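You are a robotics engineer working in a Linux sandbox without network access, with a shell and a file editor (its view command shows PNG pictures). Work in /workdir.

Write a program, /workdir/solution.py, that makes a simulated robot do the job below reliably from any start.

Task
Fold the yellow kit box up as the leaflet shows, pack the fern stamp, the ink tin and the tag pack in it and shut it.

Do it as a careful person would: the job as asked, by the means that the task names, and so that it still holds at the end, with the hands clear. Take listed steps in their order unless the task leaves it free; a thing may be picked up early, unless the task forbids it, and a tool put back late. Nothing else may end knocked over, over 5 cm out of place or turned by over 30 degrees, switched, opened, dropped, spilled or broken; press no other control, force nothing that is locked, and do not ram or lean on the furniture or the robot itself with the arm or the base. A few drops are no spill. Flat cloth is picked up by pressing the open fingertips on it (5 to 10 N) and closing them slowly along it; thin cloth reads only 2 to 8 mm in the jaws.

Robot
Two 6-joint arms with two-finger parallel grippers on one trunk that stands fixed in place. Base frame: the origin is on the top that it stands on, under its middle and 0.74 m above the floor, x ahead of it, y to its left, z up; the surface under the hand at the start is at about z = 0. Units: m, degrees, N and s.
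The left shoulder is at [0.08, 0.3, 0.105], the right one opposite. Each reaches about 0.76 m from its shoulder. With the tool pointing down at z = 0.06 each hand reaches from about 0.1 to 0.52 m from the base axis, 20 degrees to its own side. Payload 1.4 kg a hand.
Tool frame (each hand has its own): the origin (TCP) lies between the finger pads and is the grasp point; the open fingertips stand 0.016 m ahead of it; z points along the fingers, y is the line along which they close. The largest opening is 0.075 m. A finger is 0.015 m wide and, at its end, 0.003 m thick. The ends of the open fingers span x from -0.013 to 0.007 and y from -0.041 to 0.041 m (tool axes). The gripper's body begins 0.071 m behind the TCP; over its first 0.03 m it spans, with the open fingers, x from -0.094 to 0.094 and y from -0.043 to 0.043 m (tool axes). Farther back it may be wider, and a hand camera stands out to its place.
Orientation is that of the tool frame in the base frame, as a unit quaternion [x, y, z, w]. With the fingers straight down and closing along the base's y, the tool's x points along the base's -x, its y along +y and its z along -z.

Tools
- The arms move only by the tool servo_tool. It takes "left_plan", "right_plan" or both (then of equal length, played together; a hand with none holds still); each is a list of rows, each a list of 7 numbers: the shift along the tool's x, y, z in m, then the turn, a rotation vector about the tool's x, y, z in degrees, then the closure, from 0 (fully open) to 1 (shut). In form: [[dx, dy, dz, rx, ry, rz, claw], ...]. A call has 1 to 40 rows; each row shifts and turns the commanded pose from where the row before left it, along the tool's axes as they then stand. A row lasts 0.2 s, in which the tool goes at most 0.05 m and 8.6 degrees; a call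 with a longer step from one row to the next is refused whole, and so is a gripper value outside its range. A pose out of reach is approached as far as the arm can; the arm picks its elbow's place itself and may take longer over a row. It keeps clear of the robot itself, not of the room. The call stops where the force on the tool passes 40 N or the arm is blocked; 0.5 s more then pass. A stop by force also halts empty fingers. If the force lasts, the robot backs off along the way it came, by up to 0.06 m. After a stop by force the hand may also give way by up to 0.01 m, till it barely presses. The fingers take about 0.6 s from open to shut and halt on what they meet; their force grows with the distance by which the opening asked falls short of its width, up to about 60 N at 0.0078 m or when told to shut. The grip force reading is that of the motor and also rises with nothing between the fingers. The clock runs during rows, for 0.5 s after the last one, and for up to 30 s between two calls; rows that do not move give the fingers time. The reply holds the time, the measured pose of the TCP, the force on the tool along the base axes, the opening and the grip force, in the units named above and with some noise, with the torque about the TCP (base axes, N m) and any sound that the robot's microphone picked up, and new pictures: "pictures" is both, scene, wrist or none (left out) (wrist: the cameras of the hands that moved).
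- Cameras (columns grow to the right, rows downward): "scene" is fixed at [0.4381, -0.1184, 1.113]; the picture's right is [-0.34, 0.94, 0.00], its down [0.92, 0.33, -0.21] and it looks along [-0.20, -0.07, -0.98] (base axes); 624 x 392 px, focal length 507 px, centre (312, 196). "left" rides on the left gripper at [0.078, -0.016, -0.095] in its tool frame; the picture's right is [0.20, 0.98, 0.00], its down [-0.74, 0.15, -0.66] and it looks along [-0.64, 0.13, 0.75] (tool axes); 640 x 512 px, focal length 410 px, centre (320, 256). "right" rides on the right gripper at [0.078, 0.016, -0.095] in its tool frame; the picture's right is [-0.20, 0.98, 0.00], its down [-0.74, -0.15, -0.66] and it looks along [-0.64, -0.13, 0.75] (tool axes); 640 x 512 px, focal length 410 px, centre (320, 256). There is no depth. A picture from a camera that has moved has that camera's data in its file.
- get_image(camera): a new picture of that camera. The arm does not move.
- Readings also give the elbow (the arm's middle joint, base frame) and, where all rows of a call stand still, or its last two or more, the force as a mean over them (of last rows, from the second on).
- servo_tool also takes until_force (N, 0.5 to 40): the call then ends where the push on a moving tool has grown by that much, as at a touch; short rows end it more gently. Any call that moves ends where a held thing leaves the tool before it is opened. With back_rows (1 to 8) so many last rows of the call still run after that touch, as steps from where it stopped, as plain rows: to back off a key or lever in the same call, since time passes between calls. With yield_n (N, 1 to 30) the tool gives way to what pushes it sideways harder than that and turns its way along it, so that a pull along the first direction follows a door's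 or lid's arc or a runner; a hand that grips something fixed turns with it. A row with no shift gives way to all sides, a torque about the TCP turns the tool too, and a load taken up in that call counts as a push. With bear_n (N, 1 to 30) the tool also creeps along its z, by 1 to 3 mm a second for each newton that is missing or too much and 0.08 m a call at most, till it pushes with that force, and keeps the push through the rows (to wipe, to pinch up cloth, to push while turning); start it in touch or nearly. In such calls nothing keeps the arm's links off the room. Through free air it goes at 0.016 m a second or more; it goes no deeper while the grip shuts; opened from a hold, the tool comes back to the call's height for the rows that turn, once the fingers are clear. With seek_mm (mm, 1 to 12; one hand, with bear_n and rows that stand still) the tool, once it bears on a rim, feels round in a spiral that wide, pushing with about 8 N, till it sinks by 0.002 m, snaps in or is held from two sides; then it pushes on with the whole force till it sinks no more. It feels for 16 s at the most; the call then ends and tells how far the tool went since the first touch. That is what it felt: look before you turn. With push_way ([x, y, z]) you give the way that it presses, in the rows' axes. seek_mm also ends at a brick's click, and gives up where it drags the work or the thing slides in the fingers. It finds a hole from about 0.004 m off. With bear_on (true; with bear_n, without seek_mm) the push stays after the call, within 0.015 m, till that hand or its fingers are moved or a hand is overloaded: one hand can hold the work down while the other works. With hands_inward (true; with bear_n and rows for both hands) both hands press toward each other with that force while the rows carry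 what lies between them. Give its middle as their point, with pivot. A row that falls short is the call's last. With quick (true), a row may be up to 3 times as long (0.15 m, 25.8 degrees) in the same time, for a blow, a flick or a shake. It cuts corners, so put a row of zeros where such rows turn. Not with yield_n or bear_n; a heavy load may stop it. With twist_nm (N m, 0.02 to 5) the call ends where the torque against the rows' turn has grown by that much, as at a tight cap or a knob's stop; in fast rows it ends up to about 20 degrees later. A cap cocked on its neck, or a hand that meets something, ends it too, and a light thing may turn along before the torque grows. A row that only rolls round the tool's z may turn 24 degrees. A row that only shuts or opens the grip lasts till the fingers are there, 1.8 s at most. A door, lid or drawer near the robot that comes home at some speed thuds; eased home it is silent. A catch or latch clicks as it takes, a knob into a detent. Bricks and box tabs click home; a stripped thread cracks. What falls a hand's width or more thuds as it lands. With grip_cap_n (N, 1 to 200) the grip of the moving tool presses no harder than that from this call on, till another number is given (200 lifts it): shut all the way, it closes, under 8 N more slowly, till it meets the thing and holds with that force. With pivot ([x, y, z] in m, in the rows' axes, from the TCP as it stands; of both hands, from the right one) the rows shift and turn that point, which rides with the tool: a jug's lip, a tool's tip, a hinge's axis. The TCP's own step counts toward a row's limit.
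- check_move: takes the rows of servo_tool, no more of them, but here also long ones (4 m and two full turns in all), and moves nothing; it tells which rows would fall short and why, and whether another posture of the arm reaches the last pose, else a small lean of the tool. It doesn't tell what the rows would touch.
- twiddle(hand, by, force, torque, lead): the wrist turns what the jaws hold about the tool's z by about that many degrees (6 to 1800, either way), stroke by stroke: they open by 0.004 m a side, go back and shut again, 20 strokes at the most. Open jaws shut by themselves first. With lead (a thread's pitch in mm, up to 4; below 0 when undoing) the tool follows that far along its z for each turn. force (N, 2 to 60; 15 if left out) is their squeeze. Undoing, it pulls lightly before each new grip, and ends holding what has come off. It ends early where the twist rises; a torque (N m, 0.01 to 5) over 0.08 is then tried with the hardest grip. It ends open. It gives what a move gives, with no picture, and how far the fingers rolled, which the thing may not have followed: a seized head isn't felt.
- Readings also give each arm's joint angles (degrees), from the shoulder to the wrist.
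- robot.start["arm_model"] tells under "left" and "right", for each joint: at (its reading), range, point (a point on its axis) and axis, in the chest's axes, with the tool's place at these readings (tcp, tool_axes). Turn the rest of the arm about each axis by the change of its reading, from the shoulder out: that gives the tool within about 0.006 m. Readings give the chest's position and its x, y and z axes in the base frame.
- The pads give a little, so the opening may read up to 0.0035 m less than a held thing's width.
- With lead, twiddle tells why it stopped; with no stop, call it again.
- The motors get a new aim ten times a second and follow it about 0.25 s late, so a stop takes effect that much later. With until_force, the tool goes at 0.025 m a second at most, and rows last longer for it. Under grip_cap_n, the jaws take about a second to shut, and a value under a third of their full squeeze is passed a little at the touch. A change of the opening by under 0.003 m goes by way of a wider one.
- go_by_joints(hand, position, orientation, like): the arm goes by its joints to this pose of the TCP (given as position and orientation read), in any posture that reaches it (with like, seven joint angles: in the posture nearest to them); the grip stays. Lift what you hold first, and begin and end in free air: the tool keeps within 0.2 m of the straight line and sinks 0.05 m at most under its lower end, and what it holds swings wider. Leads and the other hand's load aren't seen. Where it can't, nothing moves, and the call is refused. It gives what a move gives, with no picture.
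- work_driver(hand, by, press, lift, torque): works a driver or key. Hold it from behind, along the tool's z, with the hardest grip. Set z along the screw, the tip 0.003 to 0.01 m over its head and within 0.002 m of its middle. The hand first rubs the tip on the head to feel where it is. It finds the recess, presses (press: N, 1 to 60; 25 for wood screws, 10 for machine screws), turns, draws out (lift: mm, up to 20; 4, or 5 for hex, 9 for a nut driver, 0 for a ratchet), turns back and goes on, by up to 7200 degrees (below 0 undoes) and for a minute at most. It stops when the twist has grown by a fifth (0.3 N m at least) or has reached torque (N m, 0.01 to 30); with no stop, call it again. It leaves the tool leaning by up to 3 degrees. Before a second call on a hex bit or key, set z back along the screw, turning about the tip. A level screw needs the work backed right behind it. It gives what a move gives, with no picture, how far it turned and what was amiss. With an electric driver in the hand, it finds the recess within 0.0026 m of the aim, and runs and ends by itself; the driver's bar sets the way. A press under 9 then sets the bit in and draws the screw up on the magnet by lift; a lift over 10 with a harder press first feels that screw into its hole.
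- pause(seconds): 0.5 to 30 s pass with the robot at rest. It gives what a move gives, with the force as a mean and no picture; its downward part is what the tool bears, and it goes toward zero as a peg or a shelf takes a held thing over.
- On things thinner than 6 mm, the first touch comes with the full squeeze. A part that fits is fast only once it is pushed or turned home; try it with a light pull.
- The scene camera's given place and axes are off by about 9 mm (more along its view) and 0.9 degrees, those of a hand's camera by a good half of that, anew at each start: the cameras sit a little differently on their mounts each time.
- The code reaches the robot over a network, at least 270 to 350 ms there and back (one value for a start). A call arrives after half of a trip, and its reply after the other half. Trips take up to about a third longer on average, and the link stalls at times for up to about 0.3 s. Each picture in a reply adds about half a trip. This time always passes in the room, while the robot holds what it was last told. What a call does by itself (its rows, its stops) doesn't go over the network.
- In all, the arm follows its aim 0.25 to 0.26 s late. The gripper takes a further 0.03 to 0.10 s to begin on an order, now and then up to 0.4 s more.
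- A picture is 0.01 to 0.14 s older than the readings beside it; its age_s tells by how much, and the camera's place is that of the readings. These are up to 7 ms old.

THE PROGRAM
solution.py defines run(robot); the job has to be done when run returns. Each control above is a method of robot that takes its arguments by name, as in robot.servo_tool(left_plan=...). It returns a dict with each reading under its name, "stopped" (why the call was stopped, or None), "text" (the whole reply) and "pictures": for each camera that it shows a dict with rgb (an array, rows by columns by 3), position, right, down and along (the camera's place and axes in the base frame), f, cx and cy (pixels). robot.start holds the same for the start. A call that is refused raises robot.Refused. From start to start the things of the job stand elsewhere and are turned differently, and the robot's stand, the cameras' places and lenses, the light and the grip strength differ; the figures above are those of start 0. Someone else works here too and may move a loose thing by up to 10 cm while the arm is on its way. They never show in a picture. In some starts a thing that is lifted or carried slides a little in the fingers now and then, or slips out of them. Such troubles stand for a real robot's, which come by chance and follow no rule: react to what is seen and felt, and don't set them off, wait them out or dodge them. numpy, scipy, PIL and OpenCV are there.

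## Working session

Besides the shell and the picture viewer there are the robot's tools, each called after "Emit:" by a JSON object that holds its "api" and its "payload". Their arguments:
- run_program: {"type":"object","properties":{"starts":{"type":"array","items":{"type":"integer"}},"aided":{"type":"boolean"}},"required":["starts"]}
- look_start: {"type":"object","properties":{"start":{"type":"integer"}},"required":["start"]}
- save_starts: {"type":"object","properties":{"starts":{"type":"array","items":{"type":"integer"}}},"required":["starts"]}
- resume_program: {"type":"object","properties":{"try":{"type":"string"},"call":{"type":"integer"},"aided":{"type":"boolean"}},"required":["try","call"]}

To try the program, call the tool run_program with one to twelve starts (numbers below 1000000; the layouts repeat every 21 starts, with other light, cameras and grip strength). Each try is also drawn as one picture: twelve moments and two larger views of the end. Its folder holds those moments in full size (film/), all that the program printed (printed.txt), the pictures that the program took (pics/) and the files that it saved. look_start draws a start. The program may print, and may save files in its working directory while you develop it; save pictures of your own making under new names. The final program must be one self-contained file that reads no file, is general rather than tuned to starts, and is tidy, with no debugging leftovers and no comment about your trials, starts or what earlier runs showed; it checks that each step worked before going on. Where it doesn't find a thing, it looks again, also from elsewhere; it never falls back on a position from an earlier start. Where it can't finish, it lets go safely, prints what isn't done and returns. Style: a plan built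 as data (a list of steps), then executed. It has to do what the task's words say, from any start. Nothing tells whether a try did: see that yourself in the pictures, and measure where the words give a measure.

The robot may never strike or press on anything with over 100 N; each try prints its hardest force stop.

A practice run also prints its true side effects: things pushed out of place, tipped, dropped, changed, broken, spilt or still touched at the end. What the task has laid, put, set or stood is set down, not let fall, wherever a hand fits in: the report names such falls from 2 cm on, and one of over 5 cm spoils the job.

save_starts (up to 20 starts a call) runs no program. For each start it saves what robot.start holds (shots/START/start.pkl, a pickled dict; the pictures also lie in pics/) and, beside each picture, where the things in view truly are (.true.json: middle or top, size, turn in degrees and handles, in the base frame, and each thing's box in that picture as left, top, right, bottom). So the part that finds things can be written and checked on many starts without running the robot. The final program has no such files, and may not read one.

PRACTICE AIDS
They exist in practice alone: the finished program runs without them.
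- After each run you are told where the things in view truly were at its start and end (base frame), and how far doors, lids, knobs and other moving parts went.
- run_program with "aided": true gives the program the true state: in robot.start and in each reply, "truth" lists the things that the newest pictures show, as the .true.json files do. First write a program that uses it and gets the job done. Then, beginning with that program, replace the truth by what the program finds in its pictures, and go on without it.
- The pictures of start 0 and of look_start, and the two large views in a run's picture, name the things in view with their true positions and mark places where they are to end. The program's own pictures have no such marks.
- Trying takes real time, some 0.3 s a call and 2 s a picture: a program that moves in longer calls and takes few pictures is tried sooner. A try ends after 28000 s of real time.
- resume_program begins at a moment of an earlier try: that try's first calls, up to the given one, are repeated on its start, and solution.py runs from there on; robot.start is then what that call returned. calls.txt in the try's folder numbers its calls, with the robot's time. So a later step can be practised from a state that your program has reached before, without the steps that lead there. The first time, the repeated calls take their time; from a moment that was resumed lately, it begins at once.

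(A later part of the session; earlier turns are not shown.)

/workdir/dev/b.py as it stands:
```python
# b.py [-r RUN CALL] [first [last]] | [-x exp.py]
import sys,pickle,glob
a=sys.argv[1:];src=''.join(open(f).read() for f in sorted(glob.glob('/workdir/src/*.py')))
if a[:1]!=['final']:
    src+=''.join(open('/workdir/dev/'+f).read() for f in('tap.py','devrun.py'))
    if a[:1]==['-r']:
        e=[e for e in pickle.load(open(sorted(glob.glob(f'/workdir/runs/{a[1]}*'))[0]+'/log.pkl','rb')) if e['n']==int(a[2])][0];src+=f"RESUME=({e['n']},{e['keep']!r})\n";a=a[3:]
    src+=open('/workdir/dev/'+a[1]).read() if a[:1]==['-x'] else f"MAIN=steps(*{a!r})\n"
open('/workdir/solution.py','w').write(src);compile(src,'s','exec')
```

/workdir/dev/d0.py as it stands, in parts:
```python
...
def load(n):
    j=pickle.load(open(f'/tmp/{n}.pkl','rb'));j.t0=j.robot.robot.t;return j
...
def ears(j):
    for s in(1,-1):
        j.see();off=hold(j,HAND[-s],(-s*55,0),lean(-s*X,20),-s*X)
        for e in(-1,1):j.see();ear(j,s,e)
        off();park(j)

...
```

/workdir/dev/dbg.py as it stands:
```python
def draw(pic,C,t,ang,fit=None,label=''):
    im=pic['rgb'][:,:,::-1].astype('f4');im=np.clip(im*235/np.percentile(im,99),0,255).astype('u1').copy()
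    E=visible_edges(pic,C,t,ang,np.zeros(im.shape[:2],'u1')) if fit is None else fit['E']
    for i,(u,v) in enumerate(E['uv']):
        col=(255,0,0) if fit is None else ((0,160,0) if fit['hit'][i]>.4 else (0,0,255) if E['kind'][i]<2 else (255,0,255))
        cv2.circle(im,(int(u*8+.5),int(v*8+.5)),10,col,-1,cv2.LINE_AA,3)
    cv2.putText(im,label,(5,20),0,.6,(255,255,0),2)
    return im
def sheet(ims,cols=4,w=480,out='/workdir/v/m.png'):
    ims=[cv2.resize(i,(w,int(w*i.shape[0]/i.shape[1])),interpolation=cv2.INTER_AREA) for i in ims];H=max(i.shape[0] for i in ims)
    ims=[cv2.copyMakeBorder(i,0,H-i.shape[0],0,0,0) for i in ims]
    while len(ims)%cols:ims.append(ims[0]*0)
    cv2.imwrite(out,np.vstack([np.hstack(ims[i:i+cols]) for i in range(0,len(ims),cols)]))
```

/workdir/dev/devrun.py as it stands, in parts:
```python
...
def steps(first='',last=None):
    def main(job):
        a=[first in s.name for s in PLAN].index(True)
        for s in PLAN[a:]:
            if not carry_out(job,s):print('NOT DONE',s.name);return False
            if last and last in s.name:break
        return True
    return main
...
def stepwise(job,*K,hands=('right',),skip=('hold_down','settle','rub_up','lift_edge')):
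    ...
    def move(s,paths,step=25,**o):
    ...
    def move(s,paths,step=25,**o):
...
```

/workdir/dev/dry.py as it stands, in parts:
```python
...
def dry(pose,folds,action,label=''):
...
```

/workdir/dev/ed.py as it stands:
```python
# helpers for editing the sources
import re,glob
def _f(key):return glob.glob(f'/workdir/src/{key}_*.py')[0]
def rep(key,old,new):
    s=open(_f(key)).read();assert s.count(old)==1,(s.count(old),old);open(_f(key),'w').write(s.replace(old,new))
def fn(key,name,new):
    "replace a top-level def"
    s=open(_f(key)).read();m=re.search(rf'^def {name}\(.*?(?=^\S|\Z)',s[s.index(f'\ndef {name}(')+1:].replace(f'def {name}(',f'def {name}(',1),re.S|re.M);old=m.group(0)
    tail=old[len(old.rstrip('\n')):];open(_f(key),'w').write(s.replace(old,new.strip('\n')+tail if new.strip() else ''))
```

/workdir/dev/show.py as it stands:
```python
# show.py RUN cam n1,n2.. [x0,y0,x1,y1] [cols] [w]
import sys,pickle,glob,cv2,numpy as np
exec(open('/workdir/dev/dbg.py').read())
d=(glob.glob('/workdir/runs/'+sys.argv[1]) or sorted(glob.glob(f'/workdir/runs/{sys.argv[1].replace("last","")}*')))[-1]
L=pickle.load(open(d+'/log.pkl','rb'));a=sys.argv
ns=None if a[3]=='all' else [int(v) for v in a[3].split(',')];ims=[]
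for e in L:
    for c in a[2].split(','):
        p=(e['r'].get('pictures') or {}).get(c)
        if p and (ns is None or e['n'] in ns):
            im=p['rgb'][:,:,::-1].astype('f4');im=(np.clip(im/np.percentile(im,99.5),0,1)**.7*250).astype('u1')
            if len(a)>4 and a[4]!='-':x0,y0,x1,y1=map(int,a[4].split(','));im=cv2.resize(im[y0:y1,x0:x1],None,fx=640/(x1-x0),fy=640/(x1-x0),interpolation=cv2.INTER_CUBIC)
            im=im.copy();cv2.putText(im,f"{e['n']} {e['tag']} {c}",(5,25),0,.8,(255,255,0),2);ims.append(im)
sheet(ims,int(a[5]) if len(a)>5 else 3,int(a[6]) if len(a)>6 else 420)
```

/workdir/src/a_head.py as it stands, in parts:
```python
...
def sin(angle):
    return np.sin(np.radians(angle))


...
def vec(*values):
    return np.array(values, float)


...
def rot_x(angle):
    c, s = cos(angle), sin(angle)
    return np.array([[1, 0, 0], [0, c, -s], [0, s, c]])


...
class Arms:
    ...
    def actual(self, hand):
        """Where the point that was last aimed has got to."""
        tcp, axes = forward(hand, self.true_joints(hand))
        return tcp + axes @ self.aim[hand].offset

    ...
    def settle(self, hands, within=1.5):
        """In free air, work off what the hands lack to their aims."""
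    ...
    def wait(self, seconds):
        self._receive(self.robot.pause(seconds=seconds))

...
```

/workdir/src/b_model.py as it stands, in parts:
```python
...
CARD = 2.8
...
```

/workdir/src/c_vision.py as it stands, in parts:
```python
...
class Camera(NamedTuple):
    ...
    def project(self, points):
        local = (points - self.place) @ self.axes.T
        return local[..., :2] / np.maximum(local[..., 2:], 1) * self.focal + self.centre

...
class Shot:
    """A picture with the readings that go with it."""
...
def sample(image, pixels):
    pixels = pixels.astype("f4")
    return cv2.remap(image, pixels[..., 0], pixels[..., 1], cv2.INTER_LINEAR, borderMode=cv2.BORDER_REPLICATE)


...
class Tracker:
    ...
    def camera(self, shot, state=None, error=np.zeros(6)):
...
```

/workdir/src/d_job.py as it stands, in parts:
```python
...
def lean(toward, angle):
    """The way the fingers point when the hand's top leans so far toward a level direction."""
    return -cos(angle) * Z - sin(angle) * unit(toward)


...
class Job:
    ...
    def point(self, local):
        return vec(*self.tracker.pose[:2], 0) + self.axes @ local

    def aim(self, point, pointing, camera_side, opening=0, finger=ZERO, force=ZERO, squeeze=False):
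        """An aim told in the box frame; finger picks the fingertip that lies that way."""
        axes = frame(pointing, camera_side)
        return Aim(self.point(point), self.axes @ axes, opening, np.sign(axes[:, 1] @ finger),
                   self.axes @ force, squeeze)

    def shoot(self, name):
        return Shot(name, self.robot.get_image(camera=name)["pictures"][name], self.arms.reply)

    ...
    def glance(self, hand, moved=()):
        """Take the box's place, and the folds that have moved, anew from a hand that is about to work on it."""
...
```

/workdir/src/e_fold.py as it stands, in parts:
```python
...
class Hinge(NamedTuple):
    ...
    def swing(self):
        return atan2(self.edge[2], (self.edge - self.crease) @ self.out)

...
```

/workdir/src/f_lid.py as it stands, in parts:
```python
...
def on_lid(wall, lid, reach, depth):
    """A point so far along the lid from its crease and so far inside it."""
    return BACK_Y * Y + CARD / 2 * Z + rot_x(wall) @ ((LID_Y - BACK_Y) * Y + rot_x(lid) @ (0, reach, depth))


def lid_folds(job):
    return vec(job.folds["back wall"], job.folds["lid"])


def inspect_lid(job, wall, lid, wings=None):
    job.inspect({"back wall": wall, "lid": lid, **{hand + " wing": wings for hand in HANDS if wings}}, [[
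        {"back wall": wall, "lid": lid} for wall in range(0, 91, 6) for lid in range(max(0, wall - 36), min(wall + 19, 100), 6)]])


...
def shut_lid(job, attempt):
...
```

View /workdir/v/m.png

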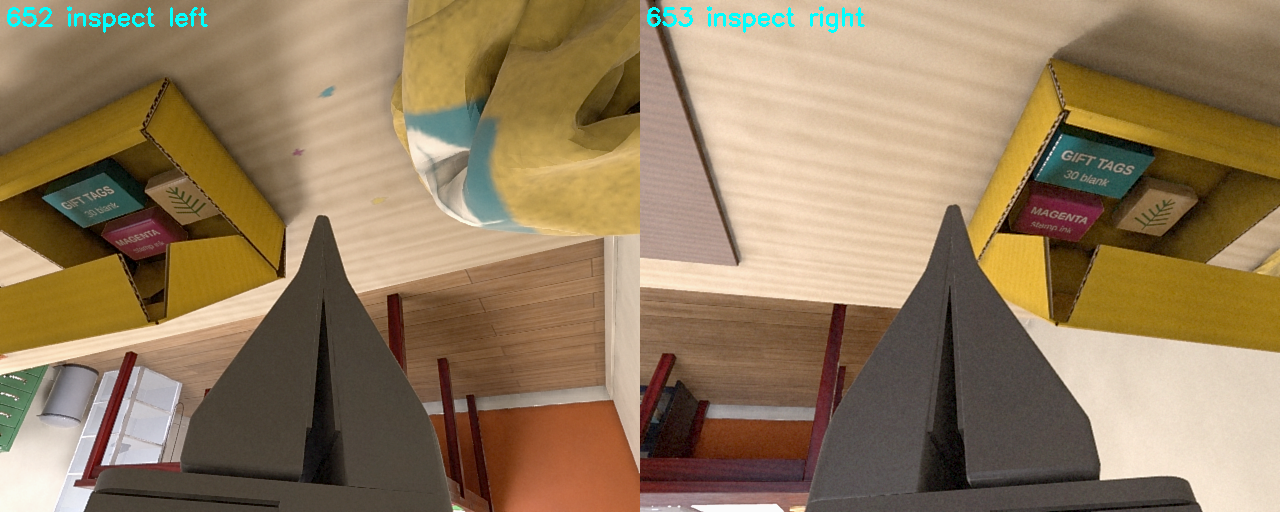

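```bash
cd /workdir; cat > /tmp/p.py <<'EOF'
exec(open('/workdir/dev/ed.py').read())
fn('f','shut_lid','''def shut_lid(job, attempt):
    """Press the lid down, drawing it forward so that the back wall stands and the wings clear the ears."""
    arms, hand = job.arms, "right"

    def on_top(wall, lid, rise=0, press=0, thrust=0):
        return job.aim(on_lid(wall, lid, 118, -CARD / 2 - 3 * sin(wall + lid)) + rise * Z,
                       rot_x(-6) @ lean(X, 22), X, force=vec(0, -thrust, -press))

    start = lid_folds(job)
    arms.swing({hand: on_top(*start, 50)})
    arms.move({hand: on_top(*start, 10)})
    arms.settle([hand], 3)
    arms.move({hand: [on_top(*start, 0, 1, .5), on_top(90, max(52, sum(start) - 86), 0, 2, 1.5)] + [
        on_top(90, lid, 0, 3, 1) for lid in (62, 70, 76, 82, 88) if lid + 86 > sum(start)] + [on_top(90, 91, 0, 6, 1)]}, step=6)
    arms.wait(6)
    arms.move({hand: [on_top(90, 90, 0, 1), on_top(90, 90, 8), on_top(90, 90, 30), on_top(90, 90, 90)]}, step=10)
    inspect_lid(job, 90, 90)
''')
EOF
python3 /tmp/p.py; cat > dev/e12.py <<'EOF'
TRIES=1
def MAIN(job):
    _P=P
    def P2(job,*a):job.shoot('left');job.shoot('scene');_P(job,*a)
    globals()['P']=P2
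    stepwise(job,'BW','L','LLW','RLW','LF');steps('shut')(job);job.arms.wait(20);inspect_lid(job,*lid_folds(job))
EOF
python3 dev/b.py -r 067 653 -x e12.py
```

```text
(no output)
```

Emit:
{"api": "resume_program", "payload": {"try": "067_start7", "call": 653, "aided": true}}

```text
start 7: the program ran to its end; ended at 1333 s after 52 calls; force stops 0; side effects: none; picture: runs/068_start7/film.png
truly, at the start (base frame, m): yellow kit box middle [0.264, -0.109, 0.002], turned 32.0 degrees; fern stamp middle [0.378, -0.389, 0.015], turned 90.0 degrees; yellow kit box inside top [0.263, -0.108, 0.003], turned 32.0 degrees; ink tin middle [0.29, -0.39, 0.015], turned 90.0 degrees; tag pack middle [0.202, -0.39, 0.015], turned 90.0 degrees; yellow kit box inner wall middle [0.346, -0.241, 0.002], turned to 0.0 degrees (shut 90.0, open 0.0); yellow t-shirt middle [0.3, 0.234, 0.032], its own corners (two of the hem, then the upper outer ends) [[0.332, 0.212, 0.001], [0.332, 0.232, 0.003], [0.284, 0.324, 0.001], [0.364, 0.172, 0.006]], the middle of its top edge [0.189, 0.2, 0.004], 21% lying open; yellow kit box wall top middle [0.332, -0.218, 0.002], turned to -0.0 degrees (shut 90.0, open 0.0); yellow kit box front wall middle [0.317, -0.195, 0.002], turned to -0.0 degrees (shut 90.0, open 0.0); goods board middle [0.29, -0.39, 0.003], turned 90.0 degrees; yellow kit box right front ear middle [0.412, -0.138, 0.002], turned to -0.0 degrees (shut 90.0, open 0.0); yellow kit box left front ear middle [0.224, -0.255, 0.002], turned to -0.0 degrees (shut 90.0, open 0.0); yellow kit box right lid wing middle [0.243, 0.113, 0.002], turned to 0.0 degrees (shut 90.0, open 0.0); yellow kit box right side middle [0.357, -0.051, 0.002], turned to 0.0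 degrees (shut 90.0, open 0.0); yellow kit box left side middle [0.17, -0.168, 0.002], turned to 0.0 degrees (shut 90.0, open 0.0); yellow kit box right back ear middle [0.304, 0.034, 0.002], turned to 0.0 degrees (shut 90.0, open 0.0)
truly, at the end (base frame, m): yellow kit box middle [0.271, -0.052, 0.002], turned -94.0 degrees; fern stamp middle [0.277, -0.012, 0.012], turned 87.0 degrees; yellow kit box inside top [0.273, -0.052, 0.003], turned -94.0 degrees; tag pack middle [0.245, -0.081, 0.012], turned 86.0 degrees; yellow kit box right lid wing middle [0.269, -0.135, 0.052], turned to 87.3 degrees (shut 90.0, open 0.0); yellow kit box right front ear middle [0.194, -0.105, 0.026], turned to 89.6 degrees (shut 90.0, open 0.0); yellow kit box right side middle [0.266, -0.139, 0.026], turned to 89.1 degrees (shut 90.0, open 0.0); yellow kit box lid flap middle [0.208, -0.048, 0.07], turned to 87.3 degrees (shut 90.0, open 0.0); yellow t-shirt middle [0.3, 0.234, 0.032], its own corners (two of the hem, then the upper outer ends) [[0.332, 0.212, 0.001], [0.332, 0.232, 0.003], [0.284, 0.324, 0.001], [0.364, 0.172, 0.006]], the middle of its top edge [0.188, 0.2, 0.004], 21% lying open; yellow kit box left lid wing middle [0.28, 0.03, 0.052], turned to 87.7 degrees (shut 90.0, open 0.0); yellow kit box wall top middle [0.198, -0.047, 0.05], turned to 90.0 degrees (shut 90.0, open 0.0); yellow kit box left side middle [0.277, 0.034, 0.026], turned to 89.8 degrees (shut 90.0, open 0.0); yellow kit box left front ear middle [0.202, 0.01, 0.026], turned to 89.6 degrees (shut 90.0, open 0.0); yellow kit box lid middle [0.283, -0.053, 0.069], turned to 78.2 degrees (shut 90.0, open 0.0); yellow kit box front wall middle [0.195, -0.047, 0.026], turned to 89.4 degrees (shut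 90.0, open 0.0); yellow kit box back wall middle [0.35, -0.057, 0.026], turned to 85.8 degrees (shut 90.0, open 0.0)
truly, parts that move: yellow kit box inner wall turns from 90 (shut) to 0 (open) degrees: 0 at the start, 0 to 98.8 on the way, 89.2 at the end; yellow kit box wall top turns from 90 (shut) to 0 (open) degrees: -0 at the start, -0 to 90 on the way, 90 at the end; yellow kit box front wall turns from 90 (shut) to 0 (open) degrees: -0 at the start, -0 to 89.5 on the way, 89.4 at the end; yellow kit box right front ear turns from 90 (shut) to 0 (open) degrees: -0 at the start, -0 to 89.6 on the way, 89.6 at the end; yellow kit box left front ear turns from 90 (shut) to 0 (open) degrees: -0 at the start, -0 to 89.6 on the way, 89.6 at the end; yellow kit box right lid wing turns from 90 (shut) to 0 (open) degrees: 0 at the start, 0 to 92.1 on the way, 87.3 at the end; yellow kit box right side turns from 90 (shut) to 0 (open) degrees: 0 at the start, 0 to 90.5 on the way, 89.1 at the end; yellow kit box left side turns from 90 (shut) to 0 (open) degrees: 0 at the start, 0 to 91.3 on the way, 89.8 at the end
```

```bash
cd /workdir; ./o 2 | sed 's/ z .* F / F /; s/ w[0-9.-]* g[0-9-]*//'
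```

```text
runs/068_start7
#657 t1260  act -3.7,-6.2,137.6 lag 2,-1,2 F -0,1,1 box 275,-53,-94 BW=79.4 L=59.6 LLW=89.2 RLW=85.9 LF=93.7
#660 t1263  act -2.8,-7.5,130.3 lag 1,0,-0 F -0,0,2 box 275,-53,-94 BW=79.9 L=59.8 LLW=89.0 RLW=85.8 LF=93.7
#663 t1265  act -3.9,-21.7,119.8 lag 1,3,5 F -1,0,0 box 272,-54,-94 BW=86.4 L=60.4 LLW=88.4 RLW=86.4 LF=93.7
#666 t1268  act -2.7,-32.7,102.8 lag -1,3,5 F -0,1,2 box 272,-54,-94 BW=86.4 L=65.3 LLW=87.8 RLW=86.7 LF=93.6
#669 t1270  act -3.0,-38.5,88.8 lag -0,1,4 F -1,2,3 box 272,-54,-94 BW=86.4 L=72.7 LLW=87.7 RLW=87.0 LF=93.5
#672 t1273  act -3.2,-38.9,88.2 lag -0,-2,-8 F 1,1,10 box 272,-54,-94 BW=86.4 L=72.8 LLW=87.7 RLW=87.0 LF=93.4
#675 t1275  act -3.5,-39.2,87.7 lag 0,-5,-19 F 4,0,16 box 272,-54,-94 BW=86.4 L=73.1 LLW=87.7 RLW=87.0 LF=93.0
#678 t1277  act -3.5,-36.3,83.1 lag 0,-9,-27 F 5,-0,24 box 272,-54,-94 BW=86.4 L=78.1 LLW=87.7 RLW=87.0 LF=87.2
#681 t1280  act -1.4,-37.6,80.4 lag -1,-8,-31 F 7,-1,29 box 272,-53,-94 BW=86.4 L=78.3 LLW=87.7 RLW=87.1 LF=87.2
#682 shut_lid t1288  IW=89 WT=90  
#685 t1289  act -3.0,-36.1,84.9 lag 1,-10,-33 F 6,-1,21 box 273,-53,-94 BW=86.4 L=78.4 LLW=87.7 RLW=87.2 LF=87.2
#688 t1291  act -3.1,-36.0,86.2 lag 1,-10,-27 F 4,-1,14 box 273,-53,-94 BW=86.4 L=78.4 LLW=87.7 RLW=87.2 LF=87.2
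#691 t1293  act -3.0,-35.3,87.6 lag 2,-9,-6 F 1,-0,1 box 271,-52,-94 BW=86.4 L=78.2 LLW=87.7 RLW=87.3 LF=87.3
#694 t1297  act -0.4,-40.1,139.6 lag -1,-4,2 F 1,-1,-2 box 271,-52,-94 BW=86.4 L=78.2 LLW=87.7 RLW=87.3 LF=87.3
   @699 see3 0.87 -5.2,2.5,0.4 BW~89(86) L~76(78) LF~92(87)
NOT DONE shut the lid
   @705 see3 0.89 -4.9,2.8,0.4 BW~88(86) L~76 LF~92(87) RLW~83(87)
== @705 end t=1331.0
```

```bash
cd /workdir; cat > /tmp/p.py <<'EOF'
exec(open('/workdir/dev/ed.py').read())
fn('f','shut_lid','''def shut_lid(job, attempt):
    """One finger presses the lid down while the other curls the flap in behind the front wall."""
    arms, hand = job.arms, "right"

    def on_top(wall, lid, opening, rise=0, press=0, thrust=0, reach=93):
        return job.aim(on_lid(wall, lid, reach, -CARD / 2) + rise * Z, lean(-Y, 9), X, opening, Y, vec(0, -thrust, -press))

    start, wide, narrow = lid_folds(job), 68, 46 - 3 * attempt
    arms.swing({hand: on_top(*start, wide, 75)})
    job.glance(hand)
    arms.move({hand: on_top(*start, wide, 12)})
    arms.settle([hand], 2)
    ready = max(70, sum(start) - 90)
    arms.move({hand: [on_top(*start, wide, 0, 1, .5), on_top(90, max(50, sum(start) - 88), wide, 0, 2.5, 1.2),
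                      on_top(90, ready, wide, 0, 4, .7), *[on_top(90, ready + 1, narrow, 0, 4, .3)] * 3,
                      on_top(90, 80, narrow, 0, 5, .3)]}, step=6)
    blocked = arms.actual(hand)[2] > on_top(90, 76, narrow).point[2]
    arms.move({hand: [on_top(90, 80, narrow + 8), on_top(90, 80, narrow + 8, 45)]}, step=12)
    if not blocked:
        arms.move({hand: on_top(90, 80, 0, 25, reach=122)})
        arms.move({hand: [on_top(90, lid, 0, 0, press, 1, 122) for lid, press in ((80, 0), (89, 4), (91, 8))]}, step=7)
        arms.wait(6)
        arms.move({hand: [on_top(90, 90, 0, rise, reach=122) for rise in (0, 70)]}, step=12)
    inspect_lid(job, 89, 75 if blocked else 90)
''')
EOF
python3 /tmp/p.py; python3 dev/b.py -r 067 653 -x e12.py
```

```text
(no output)
```

Emit:
{"api": "resume_program", "payload": {"try": "067_start7", "call": 653, "aided": true}}

```text
start 7: the program ran to its end; ended at 1303 s after 29 calls; force stops 0; side effects: none; picture: runs/069_start7/film.png
truly, at the start (base frame, m): yellow kit box middle [0.264, -0.109, 0.002], turned 32.0 degrees; fern stamp middle [0.378, -0.389, 0.015], turned 90.0 degrees; yellow kit box inside top [0.263, -0.108, 0.003], turned 32.0 degrees; ink tin middle [0.29, -0.39, 0.015], turned 90.0 degrees; tag pack middle [0.202, -0.39, 0.015], turned 90.0 degrees; yellow kit box inner wall middle [0.346, -0.241, 0.002], turned to 0.0 degrees (shut 90.0, open 0.0); yellow t-shirt middle [0.3, 0.234, 0.032], its own corners (two of the hem, then the upper outer ends) [[0.332, 0.212, 0.001], [0.332, 0.232, 0.003], [0.284, 0.324, 0.001], [0.364, 0.172, 0.006]], the middle of its top edge [0.189, 0.2, 0.004], 21% lying open; yellow kit box wall top middle [0.332, -0.218, 0.002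], turned to -0.0 degrees (shut 90.0, open 0.0); yellow kit box front wall middle [0.317, -0.195, 0.002], turned to -0.0 degrees (shut 90.0, open 0.0); goods board middle [0.29, -0.39, 0.003], turned 90.0 degrees; yellow kit box right front ear middle [0.412, -0.138, 0.002], turned to -0.0 degrees (shut 90.0, open 0.0); yellow kit box left front ear middle [0.224, -0.255, 0.002], turned to -0.0 degrees (shut 90.0, open 0.0); yellow kit box right lid wing middle [0.243, 0.113, 0.002], turned to 0.0 degrees (shut 90.0, open 0.0); yellow kit box right side middle [0.357, -0.051, 0.002], turned to 0.0 degrees (shut 90.0, open 0.0); yellow kit box left side middle [0.17, -0.168, 0.002], turned to 0.0 degrees (shut 90.0, open 0.0); yellow kit box right back ear middle [0.304, 0.034, 0.002], turned to 0.0 degrees (shut 90.0, open 0.0)
truly, at the end (base frame, m): yellow kit box middle [0.275, -0.053, 0.002], turned -94.0 degrees; fern stamp middle [0.28, -0.013, 0.012], turned 87.0 degrees; yellow kit box inside top [0.277, -0.054, 0.003], turned -94.0 degrees; ink tin middle [0.303, -0.085, 0.012], turned 86.0 degrees; tag pack middle [0.249, -0.082, 0.012], turned 86.0 degrees; yellow kit box right lid wing middle [0.286, -0.138, 0.084], turned to 85.9 degrees (shut 90.0, open 0.0); yellow kit box lid flap middle [0.241, -0.051, 0.127], turned to 93.7 degrees (shut 90.0, open 0.0); yellow kit box right front ear middle [0.198, -0.106, 0.026], turned to 89.6 degrees (shut 90.0, open 0.0); yellow kit box left lid wing middle [0.298, 0.027, 0.084], turned to 89.2 degrees (shut 90.0, open 0.0); yellow kit box right side middle [0.269, -0.14, 0.026], turned to 89.0 degrees (shut 90.0, open 0.0); yellow t-shirt middle [0.3, 0.234, 0.032], its own corners (two of the hem, then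 the upper outer ends) [[0.332, 0.212, 0.001], [0.332, 0.232, 0.003], [0.284, 0.324, 0.001], [0.364, 0.172, 0.006]], the middle of its top edge [0.188, 0.2, 0.004], 21% lying open; yellow kit box wall top middle [0.202, -0.048, 0.05], turned to 80.2 degrees (shut 90.0, open 0.0); yellow kit box left side middle [0.281, 0.032, 0.026], turned to 91.3 degrees (shut 90.0, open 0.0); yellow kit box left front ear middle [0.206, 0.008, 0.025], turned to 89.6 degrees (shut 90.0, open 0.0); yellow kit box lid middle [0.306, -0.056, 0.096], turned to 59.6 degrees (shut 90.0, open 0.0); yellow kit box inner wall middle [0.206, -0.048, 0.027], turned to 98.8 degrees (shut 90.0, open 0.0)
truly, parts that move: yellow kit box inner wall turns from 90 (shut) to 0 (open) degrees: 0 at the start, 0 to 98.8 on the way, 98.8 at the end; yellow kit box wall top turns from 90 (shut) to 0 (open) degrees: -0 at the start, -0 to 80.2 on the way, 80.2 at the end; yellow kit box front wall turns from 90 (shut) to 0 (open) degrees: -0 at the start, -0 to 89.5 on the way, 89.5 at the end; yellow kit box right front ear turns from 90 (shut) to 0 (open) degrees: -0 at the start, -0 to 89.6 on the way, 89.6 at the end; yellow kit box left front ear turns from 90 (shut) to 0 (open) degrees: -0 at the start, -0 to 89.6 on the way, 89.6 at the end; yellow kit box right lid wing turns from 90 (shut) to 0 (open) degrees: 0 at the start, 0 to 85.9 on the way, 85.9 at the end; yellow kit box right side turns from 90 (shut) to 0 (open) degrees: 0 at the start, 0 to 89 on the way, 89 at the end; yellow kit box left side turns from 90 (shut) to 0 (open) degrees: 0 at the start, 0 to 91.3 on the way, 91.3 at the end
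```

```bash
cd /workdir; ./o 2 | sed 's/ z .* F / F /; s/ g[0-9-]* / /; s/LLW.*LF/LF/'
```

```text
runs/069_start7
shut the lid: a move fell short: out of reach
#657 t1261  act 15.4,-27.0,177.1 lag 1,0,-0 F 1,1,-1 w75.0 box 275,-53,-94 BW=79.4 L=59.6 LF=93.7
#660 t1263  act 15.4,-26.8,177.2 lag 1,-0,-0 F 0,-0,-1 w75.0 box 275,-53,-94 BW=79.4 L=59.6 LF=93.7
#663 t1265  act 15.3,-26.9,177.2 lag 1,0,-0 F 1,0,-0 w75.0 box 275,-53,-94 BW=79.4 L=59.6 LF=93.7
#667 t1268  act 15.1,-26.8,177.3 lag 0,-0,-0 F 0,-0,-2 w75.0 box 275,-53,-94 BW=79.4 L=59.6 LF=93.7
#670 t1270  act 15.0,-26.7,177.3 lag 0,-0,-0 F 1,0,-1 w75.0 box 275,-53,-94 BW=79.4 L=59.6 LF=93.7
   @676 see3 0.82 -5.7,2.1,0.0
NOT DONE shut the lid
   @682 see3 0.83 -5.6,1.9,0.0 BW~79 L~59
== @682 end t=1301.2
```

```bash
cd /workdir; python3 - <<'EOF'
import pickle
L=pickle.load(open('runs/069_start7/log.pkl','rb'));print([l for l in L[0]['r']['text'].split('\n') if 'reach' in l or 'right_joint' in l])
EOF
cat > /tmp/a3.py <<'EOF'
exec(open('/workdir/dev/dry.py').read())
for p in((268,-50,-94),(245,-50,-94),(268,-100,-90)):dry(p,{'back wall':79,'lid':60},lambda j:shut_lid(j,0))
EOF
python3 /tmp/a3.py
```

```text
['right_joint angles: [59.9, 8.6, 0.0, 79.7, 81.2, 98.3, -21.9]', 'right hand out of reach, approached as far as the arm can: row 10 (row 10: the arm would meet the other arm; short by 0.018 m and 6.0 degrees)']
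 (268, -50, -94) shut_lid leanr -5 ; shut_lid arms -16 lfingroot-rwrist
 (245, -50, -94) shut_lid leanr -4 ; shut_lid arms -7 lfingroot-rwrist
 (268, -100, -90) shut_lid arms -11 lfingroot-rwrist
```

```bash
cd /workdir; sed -i 's/rise \* Z, lean(-Y, 9), X, opening, Y, vec(0, -thrust, -press))/rise * Z, rot_x(9) @ lean(X, 20), X, opening, Y,\n                       vec(0, -thrust, -press))/' src/f_lid.py; python3 /tmp/a3.py;  python3 dev/b.py -r 067 653 -x e12.py
```

```text
 (268, -50, -94) shut_lid arms 39 lfingroot-rfingroot
 (245, -50, -94) stand_back camr 102 
 (268, -100, -90) stand_back camr 81 
```

Emit:
{"api": "resume_program", "payload": {"try": "067_start7", "call": 653, "aided": true}}

```text
start 7: the program ran to its end; ended at 1341 s after 57 calls; force stops 0; side effects: none; picture: runs/070_start7/film.png
truly, at the start (base frame, m): yellow kit box middle [0.264, -0.109, 0.002], turned 32.0 degrees; fern stamp middle [0.378, -0.389, 0.015], turned 90.0 degrees; yellow kit box inside top [0.263, -0.108, 0.003], turned 32.0 degrees; ink tin middle [0.29, -0.39, 0.015], turned 90.0 degrees; tag pack middle [0.202, -0.39, 0.015], turned 90.0 degrees; yellow kit box inner wall middle [0.346, -0.241, 0.002], turned to 0.0 degrees (shut 90.0, open 0.0); yellow t-shirt middle [0.3, 0.234, 0.032], its own corners (two of the hem, then the upper outer ends) [[0.332, 0.212, 0.001], [0.332, 0.232, 0.003], [0.284, 0.324, 0.001], [0.364, 0.172, 0.006]], the middle of its top edge [0.189, 0.2, 0.004], 21% lying open; yellow kit box wall top middle [0.332, -0.218, 0.002], turned to -0.0 degrees (shut 90.0, open 0.0); yellow kit box front wall middle [0.317, -0.195, 0.002], turned to -0.0 degrees (shut 90.0, open 0.0); goods board middle [0.29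, -0.39, 0.003], turned 90.0 degrees; yellow kit box right front ear middle [0.412, -0.138, 0.002], turned to -0.0 degrees (shut 90.0, open 0.0); yellow kit box left front ear middle [0.224, -0.255, 0.002], turned to -0.0 degrees (shut 90.0, open 0.0); yellow kit box right lid wing middle [0.243, 0.113, 0.002], turned to 0.0 degrees (shut 90.0, open 0.0); yellow kit box right side middle [0.357, -0.051, 0.002], turned to 0.0 degrees (shut 90.0, open 0.0); yellow kit box left side middle [0.17, -0.168, 0.002], turned to 0.0 degrees (shut 90.0, open 0.0); yellow kit box right back ear middle [0.304, 0.034, 0.002], turned to 0.0 degrees (shut 90.0, open 0.0)
truly, at the end (base frame, m): yellow kit box middle [0.274, -0.053, 0.002], turned -94.0 degrees; yellow kit box inside top [0.275, -0.053, 0.003], turned -94.0 degrees; yellow kit box right front ear middle [0.196, -0.105, 0.026], turned to 89.6 degrees (shut 90.0, open 0.0); yellow kit box right side middle [0.267, -0.14, 0.026], turned to 89.6 degrees (shut 90.0, open 0.0); yellow kit box right lid wing middle [0.27, -0.136, 0.028], turned to 87.8 degrees (shut 90.0, open 0.0); yellow t-shirt middle [0.3, 0.234, 0.032], its own corners (two of the hem, then the upper outer ends) [[0.332, 0.212, 0.001], [0.332, 0.232, 0.003], [0.284, 0.324, 0.001], [0.364, 0.172, 0.006]], the middle of its top edge [0.188, 0.2, 0.004], 21% lying open; yellow kit box wall top middle [0.2, -0.048, 0.05], turned to 80.3 degrees (shut 90.0, open 0.0); yellow kit box left side middle [0.28, 0.033, 0.026], turned to 89.9 degrees (shut 90.0, open 0.0); yellow kit box left lid wing middle [0.282, 0.029, 0.028], turned to 87.8 degrees (shut 90.0, open 0.0); yellow kit box left front ear middle [0.205, 0.009, 0.026], turned to 89.6 degrees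 (shut 90.0, open 0.0); yellow kit box inner wall middle [0.204, -0.048, 0.027], turned to 98.7 degrees (shut 90.0, open 0.0); yellow kit box front wall middle [0.197, -0.048, 0.026], turned to 89.5 degrees (shut 90.0, open 0.0); yellow kit box lid middle [0.278, -0.054, 0.046], turned to 92.4 degrees (shut 90.0, open 0.0); yellow kit box back wall middle [0.35, -0.059, 0.026], turned to 90.3 degrees (shut 90.0, open 0.0); goods board middle [0.295, -0.39, 0.003], turned 90.0 degrees; box leaflet middle [-0.194, 0.075, 0.133], turned 96.0 degrees
truly, parts that move: yellow kit box inner wall turns from 90 (shut) to 0 (open) degrees: 0 at the start, 0 to 98.8 on the way, 98.7 at the end; yellow kit box wall top turns from 90 (shut) to 0 (open) degrees: -0 at the start, -0 to 80.3 on the way, 80.3 at the end; yellow kit box front wall turns from 90 (shut) to 0 (open) degrees: -0 at the start, -0 to 89.5 on the way, 89.5 at the end; yellow kit box right front ear turns from 90 (shut) to 0 (open) degrees: -0 at the start, -0 to 89.6 on the way, 89.6 at the end; yellow kit box left front ear turns from 90 (shut) to 0 (open) degrees: -0 at the start, -0 to 89.6 on the way, 89.6 at the end; yellow kit box right lid wing turns from 90 (shut) to 0 (open) degrees: 0 at the start, 0 to 87.8 on the way, 87.8 at the end; yellow kit box right side turns from 90 (shut) to 0 (open) degrees: 0 at the start, 0 to 89.6 on the way, 89.6 at the end; yellow kit box left side turns from 90 (shut) to 0 (open) degrees: 0 at the start, 0 to 91.3 on the way, 89.9 at the end
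```

```bash
cd /workdir; ./o 2 | sed 's/ z .* F / F /; s/ g[0-9-]* / /; s/LLW.*LF/LF/'
```

```text
runs/070_start7
   @655 see1 0.76 -6.4,4.0,-0.3
#658 t1261  act -4.7,11.4,122.1 lag 1,-2,2 F -1,1,1 w68.2 box 275,-53,-94 BW=79.4 L=59.6 LF=93.7
#662 t1264  act -4.7,10.7,112.7 lag 1,-1,-1 F -0,1,1 w68.2 box 275,-53,-94 BW=80.0 L=59.6 LF=93.7
#665 t1267  act -3.5,-2.2,105.8 lag -1,3,4 F 1,1,1 w68.2 box 273,-54,-94 BW=86.2 L=59.5 LF=93.7
#668 t1270  act -2.7,-15.1,80.3 lag -2,0,3 F -0,1,4 w68.2 box 272,-54,-94 BW=90.6 L=72.6 LF=93.6
#671 t1274  act -1.5,-20.0,76.0 lag -3,4,6 F -0,-1,3 w50.3 box 273,-54,-94 BW=90.2 L=76.1 LF=112.7
#674 t1276  act -2.1,-19.9,67.6 lag -3,-0,-0 F 1,-3,7 w51.3 box 273,-54,-94 BW=86.6 L=84.6 LF=109.3
#677 t1279  act -1.5,-18.0,70.7 lag -2,-3,-3 F -1,-0,0 w54.3 box 274,-53,-94 BW=86.6 L=84.5 LF=96.5
#680 t1282  act -1.2,-18.3,110.9 lag -3,-3,2 F -0,1,-1 w54.3 box 274,-53,-94 BW=86.6 L=84.4 LF=93.5
#683 t1284  act -0.3,-48.0,97.5 lag -4,-1,0 F 2,1,-0 w14.8 box 274,-53,-94 BW=86.6 L=84.4 LF=93.5
#686 t1287  act -1.4,-55.4,71.3 lag -2,6,1 F -0,-1,2 w0.2 box 274,-53,-94 BW=88.0 L=85.5 LF=93.5
#689 t1290  act -1.4,-59.2,49.4 lag -2,8,4 F 0,-0,5 w0.2 box 274,-53,-94 BW=90.5 L=92.2 LF=93.8
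#692 t1292  act -0.8,-59.8,48.8 lag -3,8,0 F 1,-2,13 w0.2 box 274,-53,-94 BW=90.5 L=92.3 LF=93.8
#696 t1302  act -0.7,-54.7,50.7 lag -3,3,1 F 0,-1,-1 w0.2 box 274,-53,-94 BW=90.3 L=92.4 LF=93.4
#699 t1304  act -3.6,-51.0,117.8 lag -0,-1,4 F -0,-1,-0 w0.2 box 274,-53,-94 BW=90.3 L=92.4 LF=93.4
#704 inspect t0  RLW=88  
   @704 see3 0.88 -5.5,2.8,-0.1 BW~89 L~93
   @710 see3 0.87 -5.0,2.7,-0.1 BW~89 L~94
== @710 end t=1339.2
```

```bash
cd /workdir; python3 dev/show.py 070 scene,left,right 708,709,710 - 3 520; cat src/e_fold.py | sed -n '/^def hold_down/,$p'
```

```text
def hold_down(job, hand, spot, pointing, camera_side, opening, press=16):
    """Pin the base to the table; gives the way by which the hand is to leave."""
    def above(height, force=0):
        point = vec(*spot, CARD + min(height, 20)) - pointing * max(0, height - 20)
        return job.aim(point, pointing, camera_side, opening, force=-force * Z)

    job.arms.swing({hand: above(90)})
    job.glance(hand)
    job.arms.move({hand: above(12)})
    job.arms.settle([hand], 2.5)
    give = np.linalg.norm(forward(hand, above(0, press).joints(hand))[0] - above(0).tcp)
    job.arms.move({hand: [above(4), above(-2), above(0, press * min(1, MOST_GIVE / give))]})
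    return {hand: [above(0), above(20), above(90)]}


def hold_from_afar(job, hand):
    """Pin the base with a hand that leans toward its shoulder, clear of the other arm."""
    spot = vec(-34, 48, 0)
    home = job.axes.T @ (arm_base(hand) - job.point(spot)) * (1, 1, 0)
    slant = np.interp(np.linalg.norm(home), (300, 460), (15, 43))
    return hold_down(job, hand, spot[:2], lean(home - 200 * X * (slant < 25), slant), rot_z(-20) @ home, 0, 22)


def hold_from_side(job, hand, y=0):
    out = SIGN[hand] * X
    return hold_down(job, hand, (26 * SIGN[hand], y), lean(out, 27), .2 * out - Y, 0, 22)


def fold_side(job, attempt, side, hold):
    helper, name, out = OTHER[side], side + " side", SIGN[side] * X
    hinge = Hinge(job, side, (name,), SIDE_X * out, out, SIDE_DEPTH, -Y)
    job.arms.swing({side: hinge.at(0, 15, below=-75)})
    away = hold(job, helper)
    again = attempt * (job.folds[name] > 60)
    hinge.fold(156 + 3 * again, 16.5 + 1.5 * again)
    job.arms.move(away)
    job.stand_back([helper])
    ears = side + " front ear", side + " back ear"      # the pressing spreads them
    job.inspect({name: 90, **dict.fromkeys(ears, -25)},
                [sweep(name, range(0, 112, 4)), [dict.fromkeys(ears, angle) for angle in range(-60, 5, 4)]])


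def fold_ear(job, attempt, name):
    """Lead an ear round with the closed fingers, low and far from its crease so that its wall does not give."""
    side = name.split()[0]
    arms, out, end = job.arms, SIGN[side] * X, np.sign(PANELS[name].crease[1]) * Y

    def on_arc(swing, height=14, push=0):
        along, normal = cos(swing) * end - sin(swing) * out, -sin(swing) * end - cos(swing) * out
        point = (SIDE_X + 2) * out + EAR_Y * end + (42 - end[1]) * along - 6 * normal + height * Z
        return job.aim(point, lean(out, np.interp(swing, (0, 90, 140), (35, 15, 2))),
                       out - np.interp(swing, (0, 90), (2, 1.4)) * end, force=push * normal)

    away = hold_down(job, OTHER[side], (-55 * out - 24 * end)[:2], lean(.3 * end - out, 20), .8 * end - out, 0, 20)
    start = job.folds[name] - 30
    arms.swing({side: on_arc(start, 150)})
    arms.move({side: on_arc(start, 85)})
    job.glance(side)
    arms.move({side: on_arc(start)})
    arms.settle([side], 3)
    swings = np.r_[start, np.arange(start + 24, 70, 4), np.linspace(max(70, start), 148 + 4 * attempt, 7)]
    arms.move({side: [on_arc(a, push=np.interp(a, (0, 90), (0, 1.2))) for a in swings]}, step=8)
    arms.wait(4)
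    arms.move({side: [on_arc(125), on_arc(95), on_arc(65), on_arc(60, 75), on_arc(0, 150)]}, step=18)
    job.stand_back([side])
    arms.move(away)
    job.inspect({name: 88, side + " side": job.folds[side + " side"]}, [sweep(name, range(0, 120, 4))])


def at_front(job, y, z, back=30, opening=0, push=(0, 0), finger=Y, squeeze=False):
    """An aim for the right hand in the middle plane of the box, its jaws closing along the box's y."""
    return job.aim((9, y, z), rot_x(back) @ lean(X, 22), X, opening, finger, vec(0, *push), squeeze)


def hold_for_front(job):
    return hold_down(job, "left", (-38, 34), rot_x(-16) @ lean(-X, 33), -X, 0, 18)


def inspect_front(job, wall, roll, rolls):
    job.inspect({"front wall": wall, "inner wall": roll},
                [[{"front wall": a, "inner wall": b} for a in range(0, 91, 10) for b in rolls]])


def crease_wall_top(job, attempt):
    """Lift the front strip by its edge, take hold of it, and bend it over against the table."""
    arms, hand = job.arms, "right"

    def holding(wall, back, press=0):
        y, z = FRONT_Y - 48 * cos(wall) - 38 * sin(back), 48 * sin(wall) + 38 * cos(back)
        return at_front(job, y, z, back, push=(0, -press))

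    away = hold_for_front(job)
    hinge = Hinge(job, hand, ("front wall", "inner wall"), -101 * Y, -Y, 76.5, X)
    hinge.lift_edge(9)
    _, y, z = hinge.edge - FRONT_Y * Y
    arc = [at_front(job, FRONT_Y - radius * cos(a), radius * sin(a) - 11, min(26, 10 + a / 3),
                    push=(max(.6, 3.4 - a / 20), 1.5))
           for a, radius in np.linspace((atan2(z, -y), np.hypot(y, z) - 4), (68, min(91, np.hypot(y, z) - 5)), 6)]
    arms.move({hand: [arc[0].but(job.axes @ (-14 * Y), force=ZERO)] + arc}, step=9)
    arms.wait(3)
    arms.move({hand: [at_front(job, -160, 66, 18), at_front(job, -178, 62, 12), at_front(job, -170, 100, 10),
                      at_front(job, -118, 100, 10, 60)]}, grip_cap_n=25)
    arms.move({hand: [at_front(job, -124, 46, 14, 60), at_front(job, -110, 58, 18, 44),
                      at_front(job, -106, 70, 18, 20), holding(48, 15), holding(48, 15)]}, step=9)
    if not 0 < arms.opening(hand) < 6:
        raise Failure("the inner wall is not in the hand")
    arms.move({hand: [holding(35, 0), holding(18, -12, 1), holding(0, -24, 5)]}, step=8)
    arms.wait(4)
    arms.move({hand: [holding(20, -24), holding(40, -22), holding(55, -20)]}, step=10)
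    arms.wait(3)
    arms.move({hand: [at_front(job, -112, 66, -5, opening, finger=ZERO) for opening in (20, 45)]
               + [at_front(job, -125, 130, 5, 45, finger=ZERO)]})
    job.stand_back([hand])
    arms.move(away)
    inspect_front(job, 30, 62, range(0, 91, 15))


def raise_front_wall(job, attempt):
    arms, hand = job.arms, "right"
    away = hold_for_front(job)
    arms.swing({hand: at_front(job, -150, 140, 10)})
    job.glance(hand)
    arms.move({hand: [at_front(job, -155, 35, 14), at_front(job, -145, 10, 18)]})
    arms.settle([hand], 3)
    arms.move({hand: [at_front(job, -124, 10, 28, push=(1, 1)), at_front(job, -110, 22, push=(1, 2)),
                      at_front(job, -98, 30, 25, push=(2, 2)), at_front(job, -78, 37, 20, push=(4, 0))]}, step=8)
    arms.wait(4)
    arms.move({hand: [at_front(job, -105, 32, 25), at_front(job, -135, 45, 25), at_front(job, -140, 145, 12)]})
    job.stand_back([hand])
    arms.move(away)
    inspect_front(job, 50, job.folds["inner wall"], [job.folds["inner wall"]])


def roll_over(job, attempt):
    """Break the inner wall down over the ears with the far finger, pinch it upright and lever its tabs home."""
    arms, hand = job.arms, "right"

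    def astride(height, opening, back, squeeze=False):
        return at_front(job, -82, height, back, opening, (0, -2 * (not squeeze)), -Y, squeeze)

    def levering(back, press):
        return at_front(job, -72, 16, back, 9.5 * cos(back) - 24 * sin(back), (0, -press), squeeze=True)

    away = hold_for_front(job)
    arms.swing({hand: at_front(job, -125, 140, 12)})
    job.glance(hand)
    arms.move({hand: at_front(job, -115, 76, 22, 52)}, grip_cap_n=200)
    arms.settle([hand])
    arms.move({hand: [at_front(job, *row) for row in (
        (-90, 78, 25, 52, (.5, 0)), (-64, 78, 25, 52, (1, 0)), (-44, 72, 25, 52, (1.5, 0)), (-37, 60, 22, 52, (1, -1)),
        (-37, 46, 18, 52, (0, -4)), (-42, 33, 14, 48, (-1, -4)), (-52, 23, 10, 38, (-2, -3)))]}, step=6)
    arms.heard = ""
    arms.move({hand: [astride(17, 28, 0), astride(15, 28, -4)]}, step=5)
    arms.move({hand: [astride(14, 11, -4, True)] * 8}, step=8)
    if not 6 < arms.opening(hand) < 13:
        raise Failure("the inner wall does not come upright")
    arms.move(away)
    job.stand_back(["left"])
    arms.move({hand: [levering(-4, 8)] * 2}, grip_cap_n=20)
    for back in (-18, -27):
        if "click" not in arms.heard:
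            arms.move({hand: [levering(back, 8)] * 4}, step=5)
    arms.move({hand: [levering(0, 0)] + [at_front(job, -60, 16, 0, 31)] * 3 + [at_front(job, -62, 100, 4, 31)]}, step=14)
    job.tracker.expect_folds({side + " side": 90 for side in HANDS})
    inspect_front(job, *((90, 180, [180]) if "click" in arms.heard else (52, 120, range(60, 181, 15))))
```

View /workdir/v/m.png

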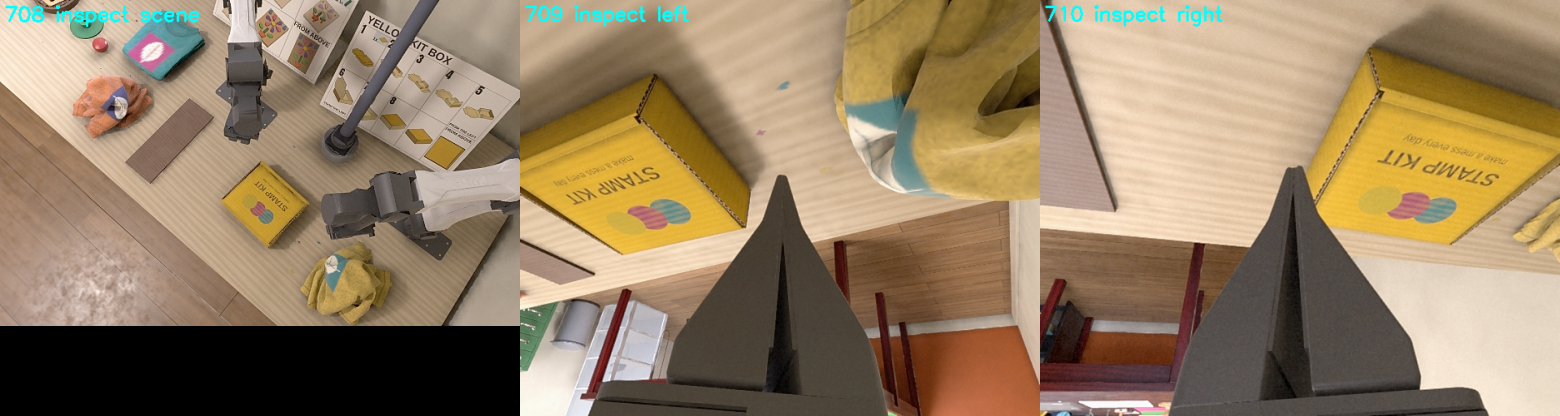

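```bash
cd /workdir; python3 - <<'EOF'
import pickle,cv2,numpy as np,glob
src=''.join(open(f).read() for f in sorted(glob.glob('src/*.py')));exec(src)
T=[]
for s in(1,2,8,9,12,17,22,29,33,5,0,6):
    st=pickle.load(open(f'shots/{s}/start.pkl','rb'));sh=Shot('scene',st['pictures']['scene'],st)
    x,y=np.meshgrid(np.arange(60,440),np.arange(-20,360),indexing='ij');im=sample(np.asarray(st['pictures']['scene']['rgb']),sh.camera.project(np.dstack([x,y,0*x])))[...,::-1].copy()
    cv2.putText(im,str(s),(5,25),0,.8,(255,255,0),2);T.append(im)
cv2.imwrite('v/m.png',np.vstack([np.hstack(T[i:i+4]) for i in(0,4,8)]))
EOF
ls -d runs/*start8; tail -n 40 $(ls -d runs/*start8|tail -1)/out.txt | grep -A14 'turn the box' | cut -c1-200
```

```text
runs/051_start8
== @46 turn the box to face the robot
   @49 see1 0.83 -4.3,-1.4,-0.6
#51 slide t115 rF0,0,0 w2  box=204,-107,2,-2,0 RS=90  
#52 slide t124 rF1,1,0 w2  box=332,-134,28,-57,9 BW=-12 FW=2 IW=1 LFE=2 L=-10 RS=77 WT=1  
#53 slide t128 rF-1,-1,0 w2  box=329,-78,7,-90,1 BW=-11 FW=1 RS=90  
#54 slide t131 rF1,1,0 w44  box=410,-68,30,-96,43 BW=-8 FW=0 RS=86  
#55 stand_back t134 lF0,0,0 w0 rF0,0,0 w3  box=299,129,-738,-139,0   heard: thud, thud
   @59 see3 0.01 21.0,152.0,49.0 BW~0(-8) L~0(-12) RS~87
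   @59 see3 0.00 82.0,159.0,-23.0 BW~0(-8) L~0(-12) RS~87
turn the box to face the robot: the box cannot be made out
   @68 see3 0.00 82.0,159.0,-23.0 BW~0(-8) L~0(-12) RS~87
   @68 see3 0.00 -158.0,-132.0,-164.0 BW~0(-8) L~0(-12) RS~87
turn the box to face the robot: the right hand cannot reach [189. 431. 110.]
   @78 see3 0.00 -158.0,-132.0,-164.0 BW~0(-8) L~0(-12) RS~87
   @78 see3 0.00 82.0,159.0,-23.0 BW~0(-8) L~0(-12) RS~87
NOT DONE turn the box to face the robot
== @78 end t=159.2
```

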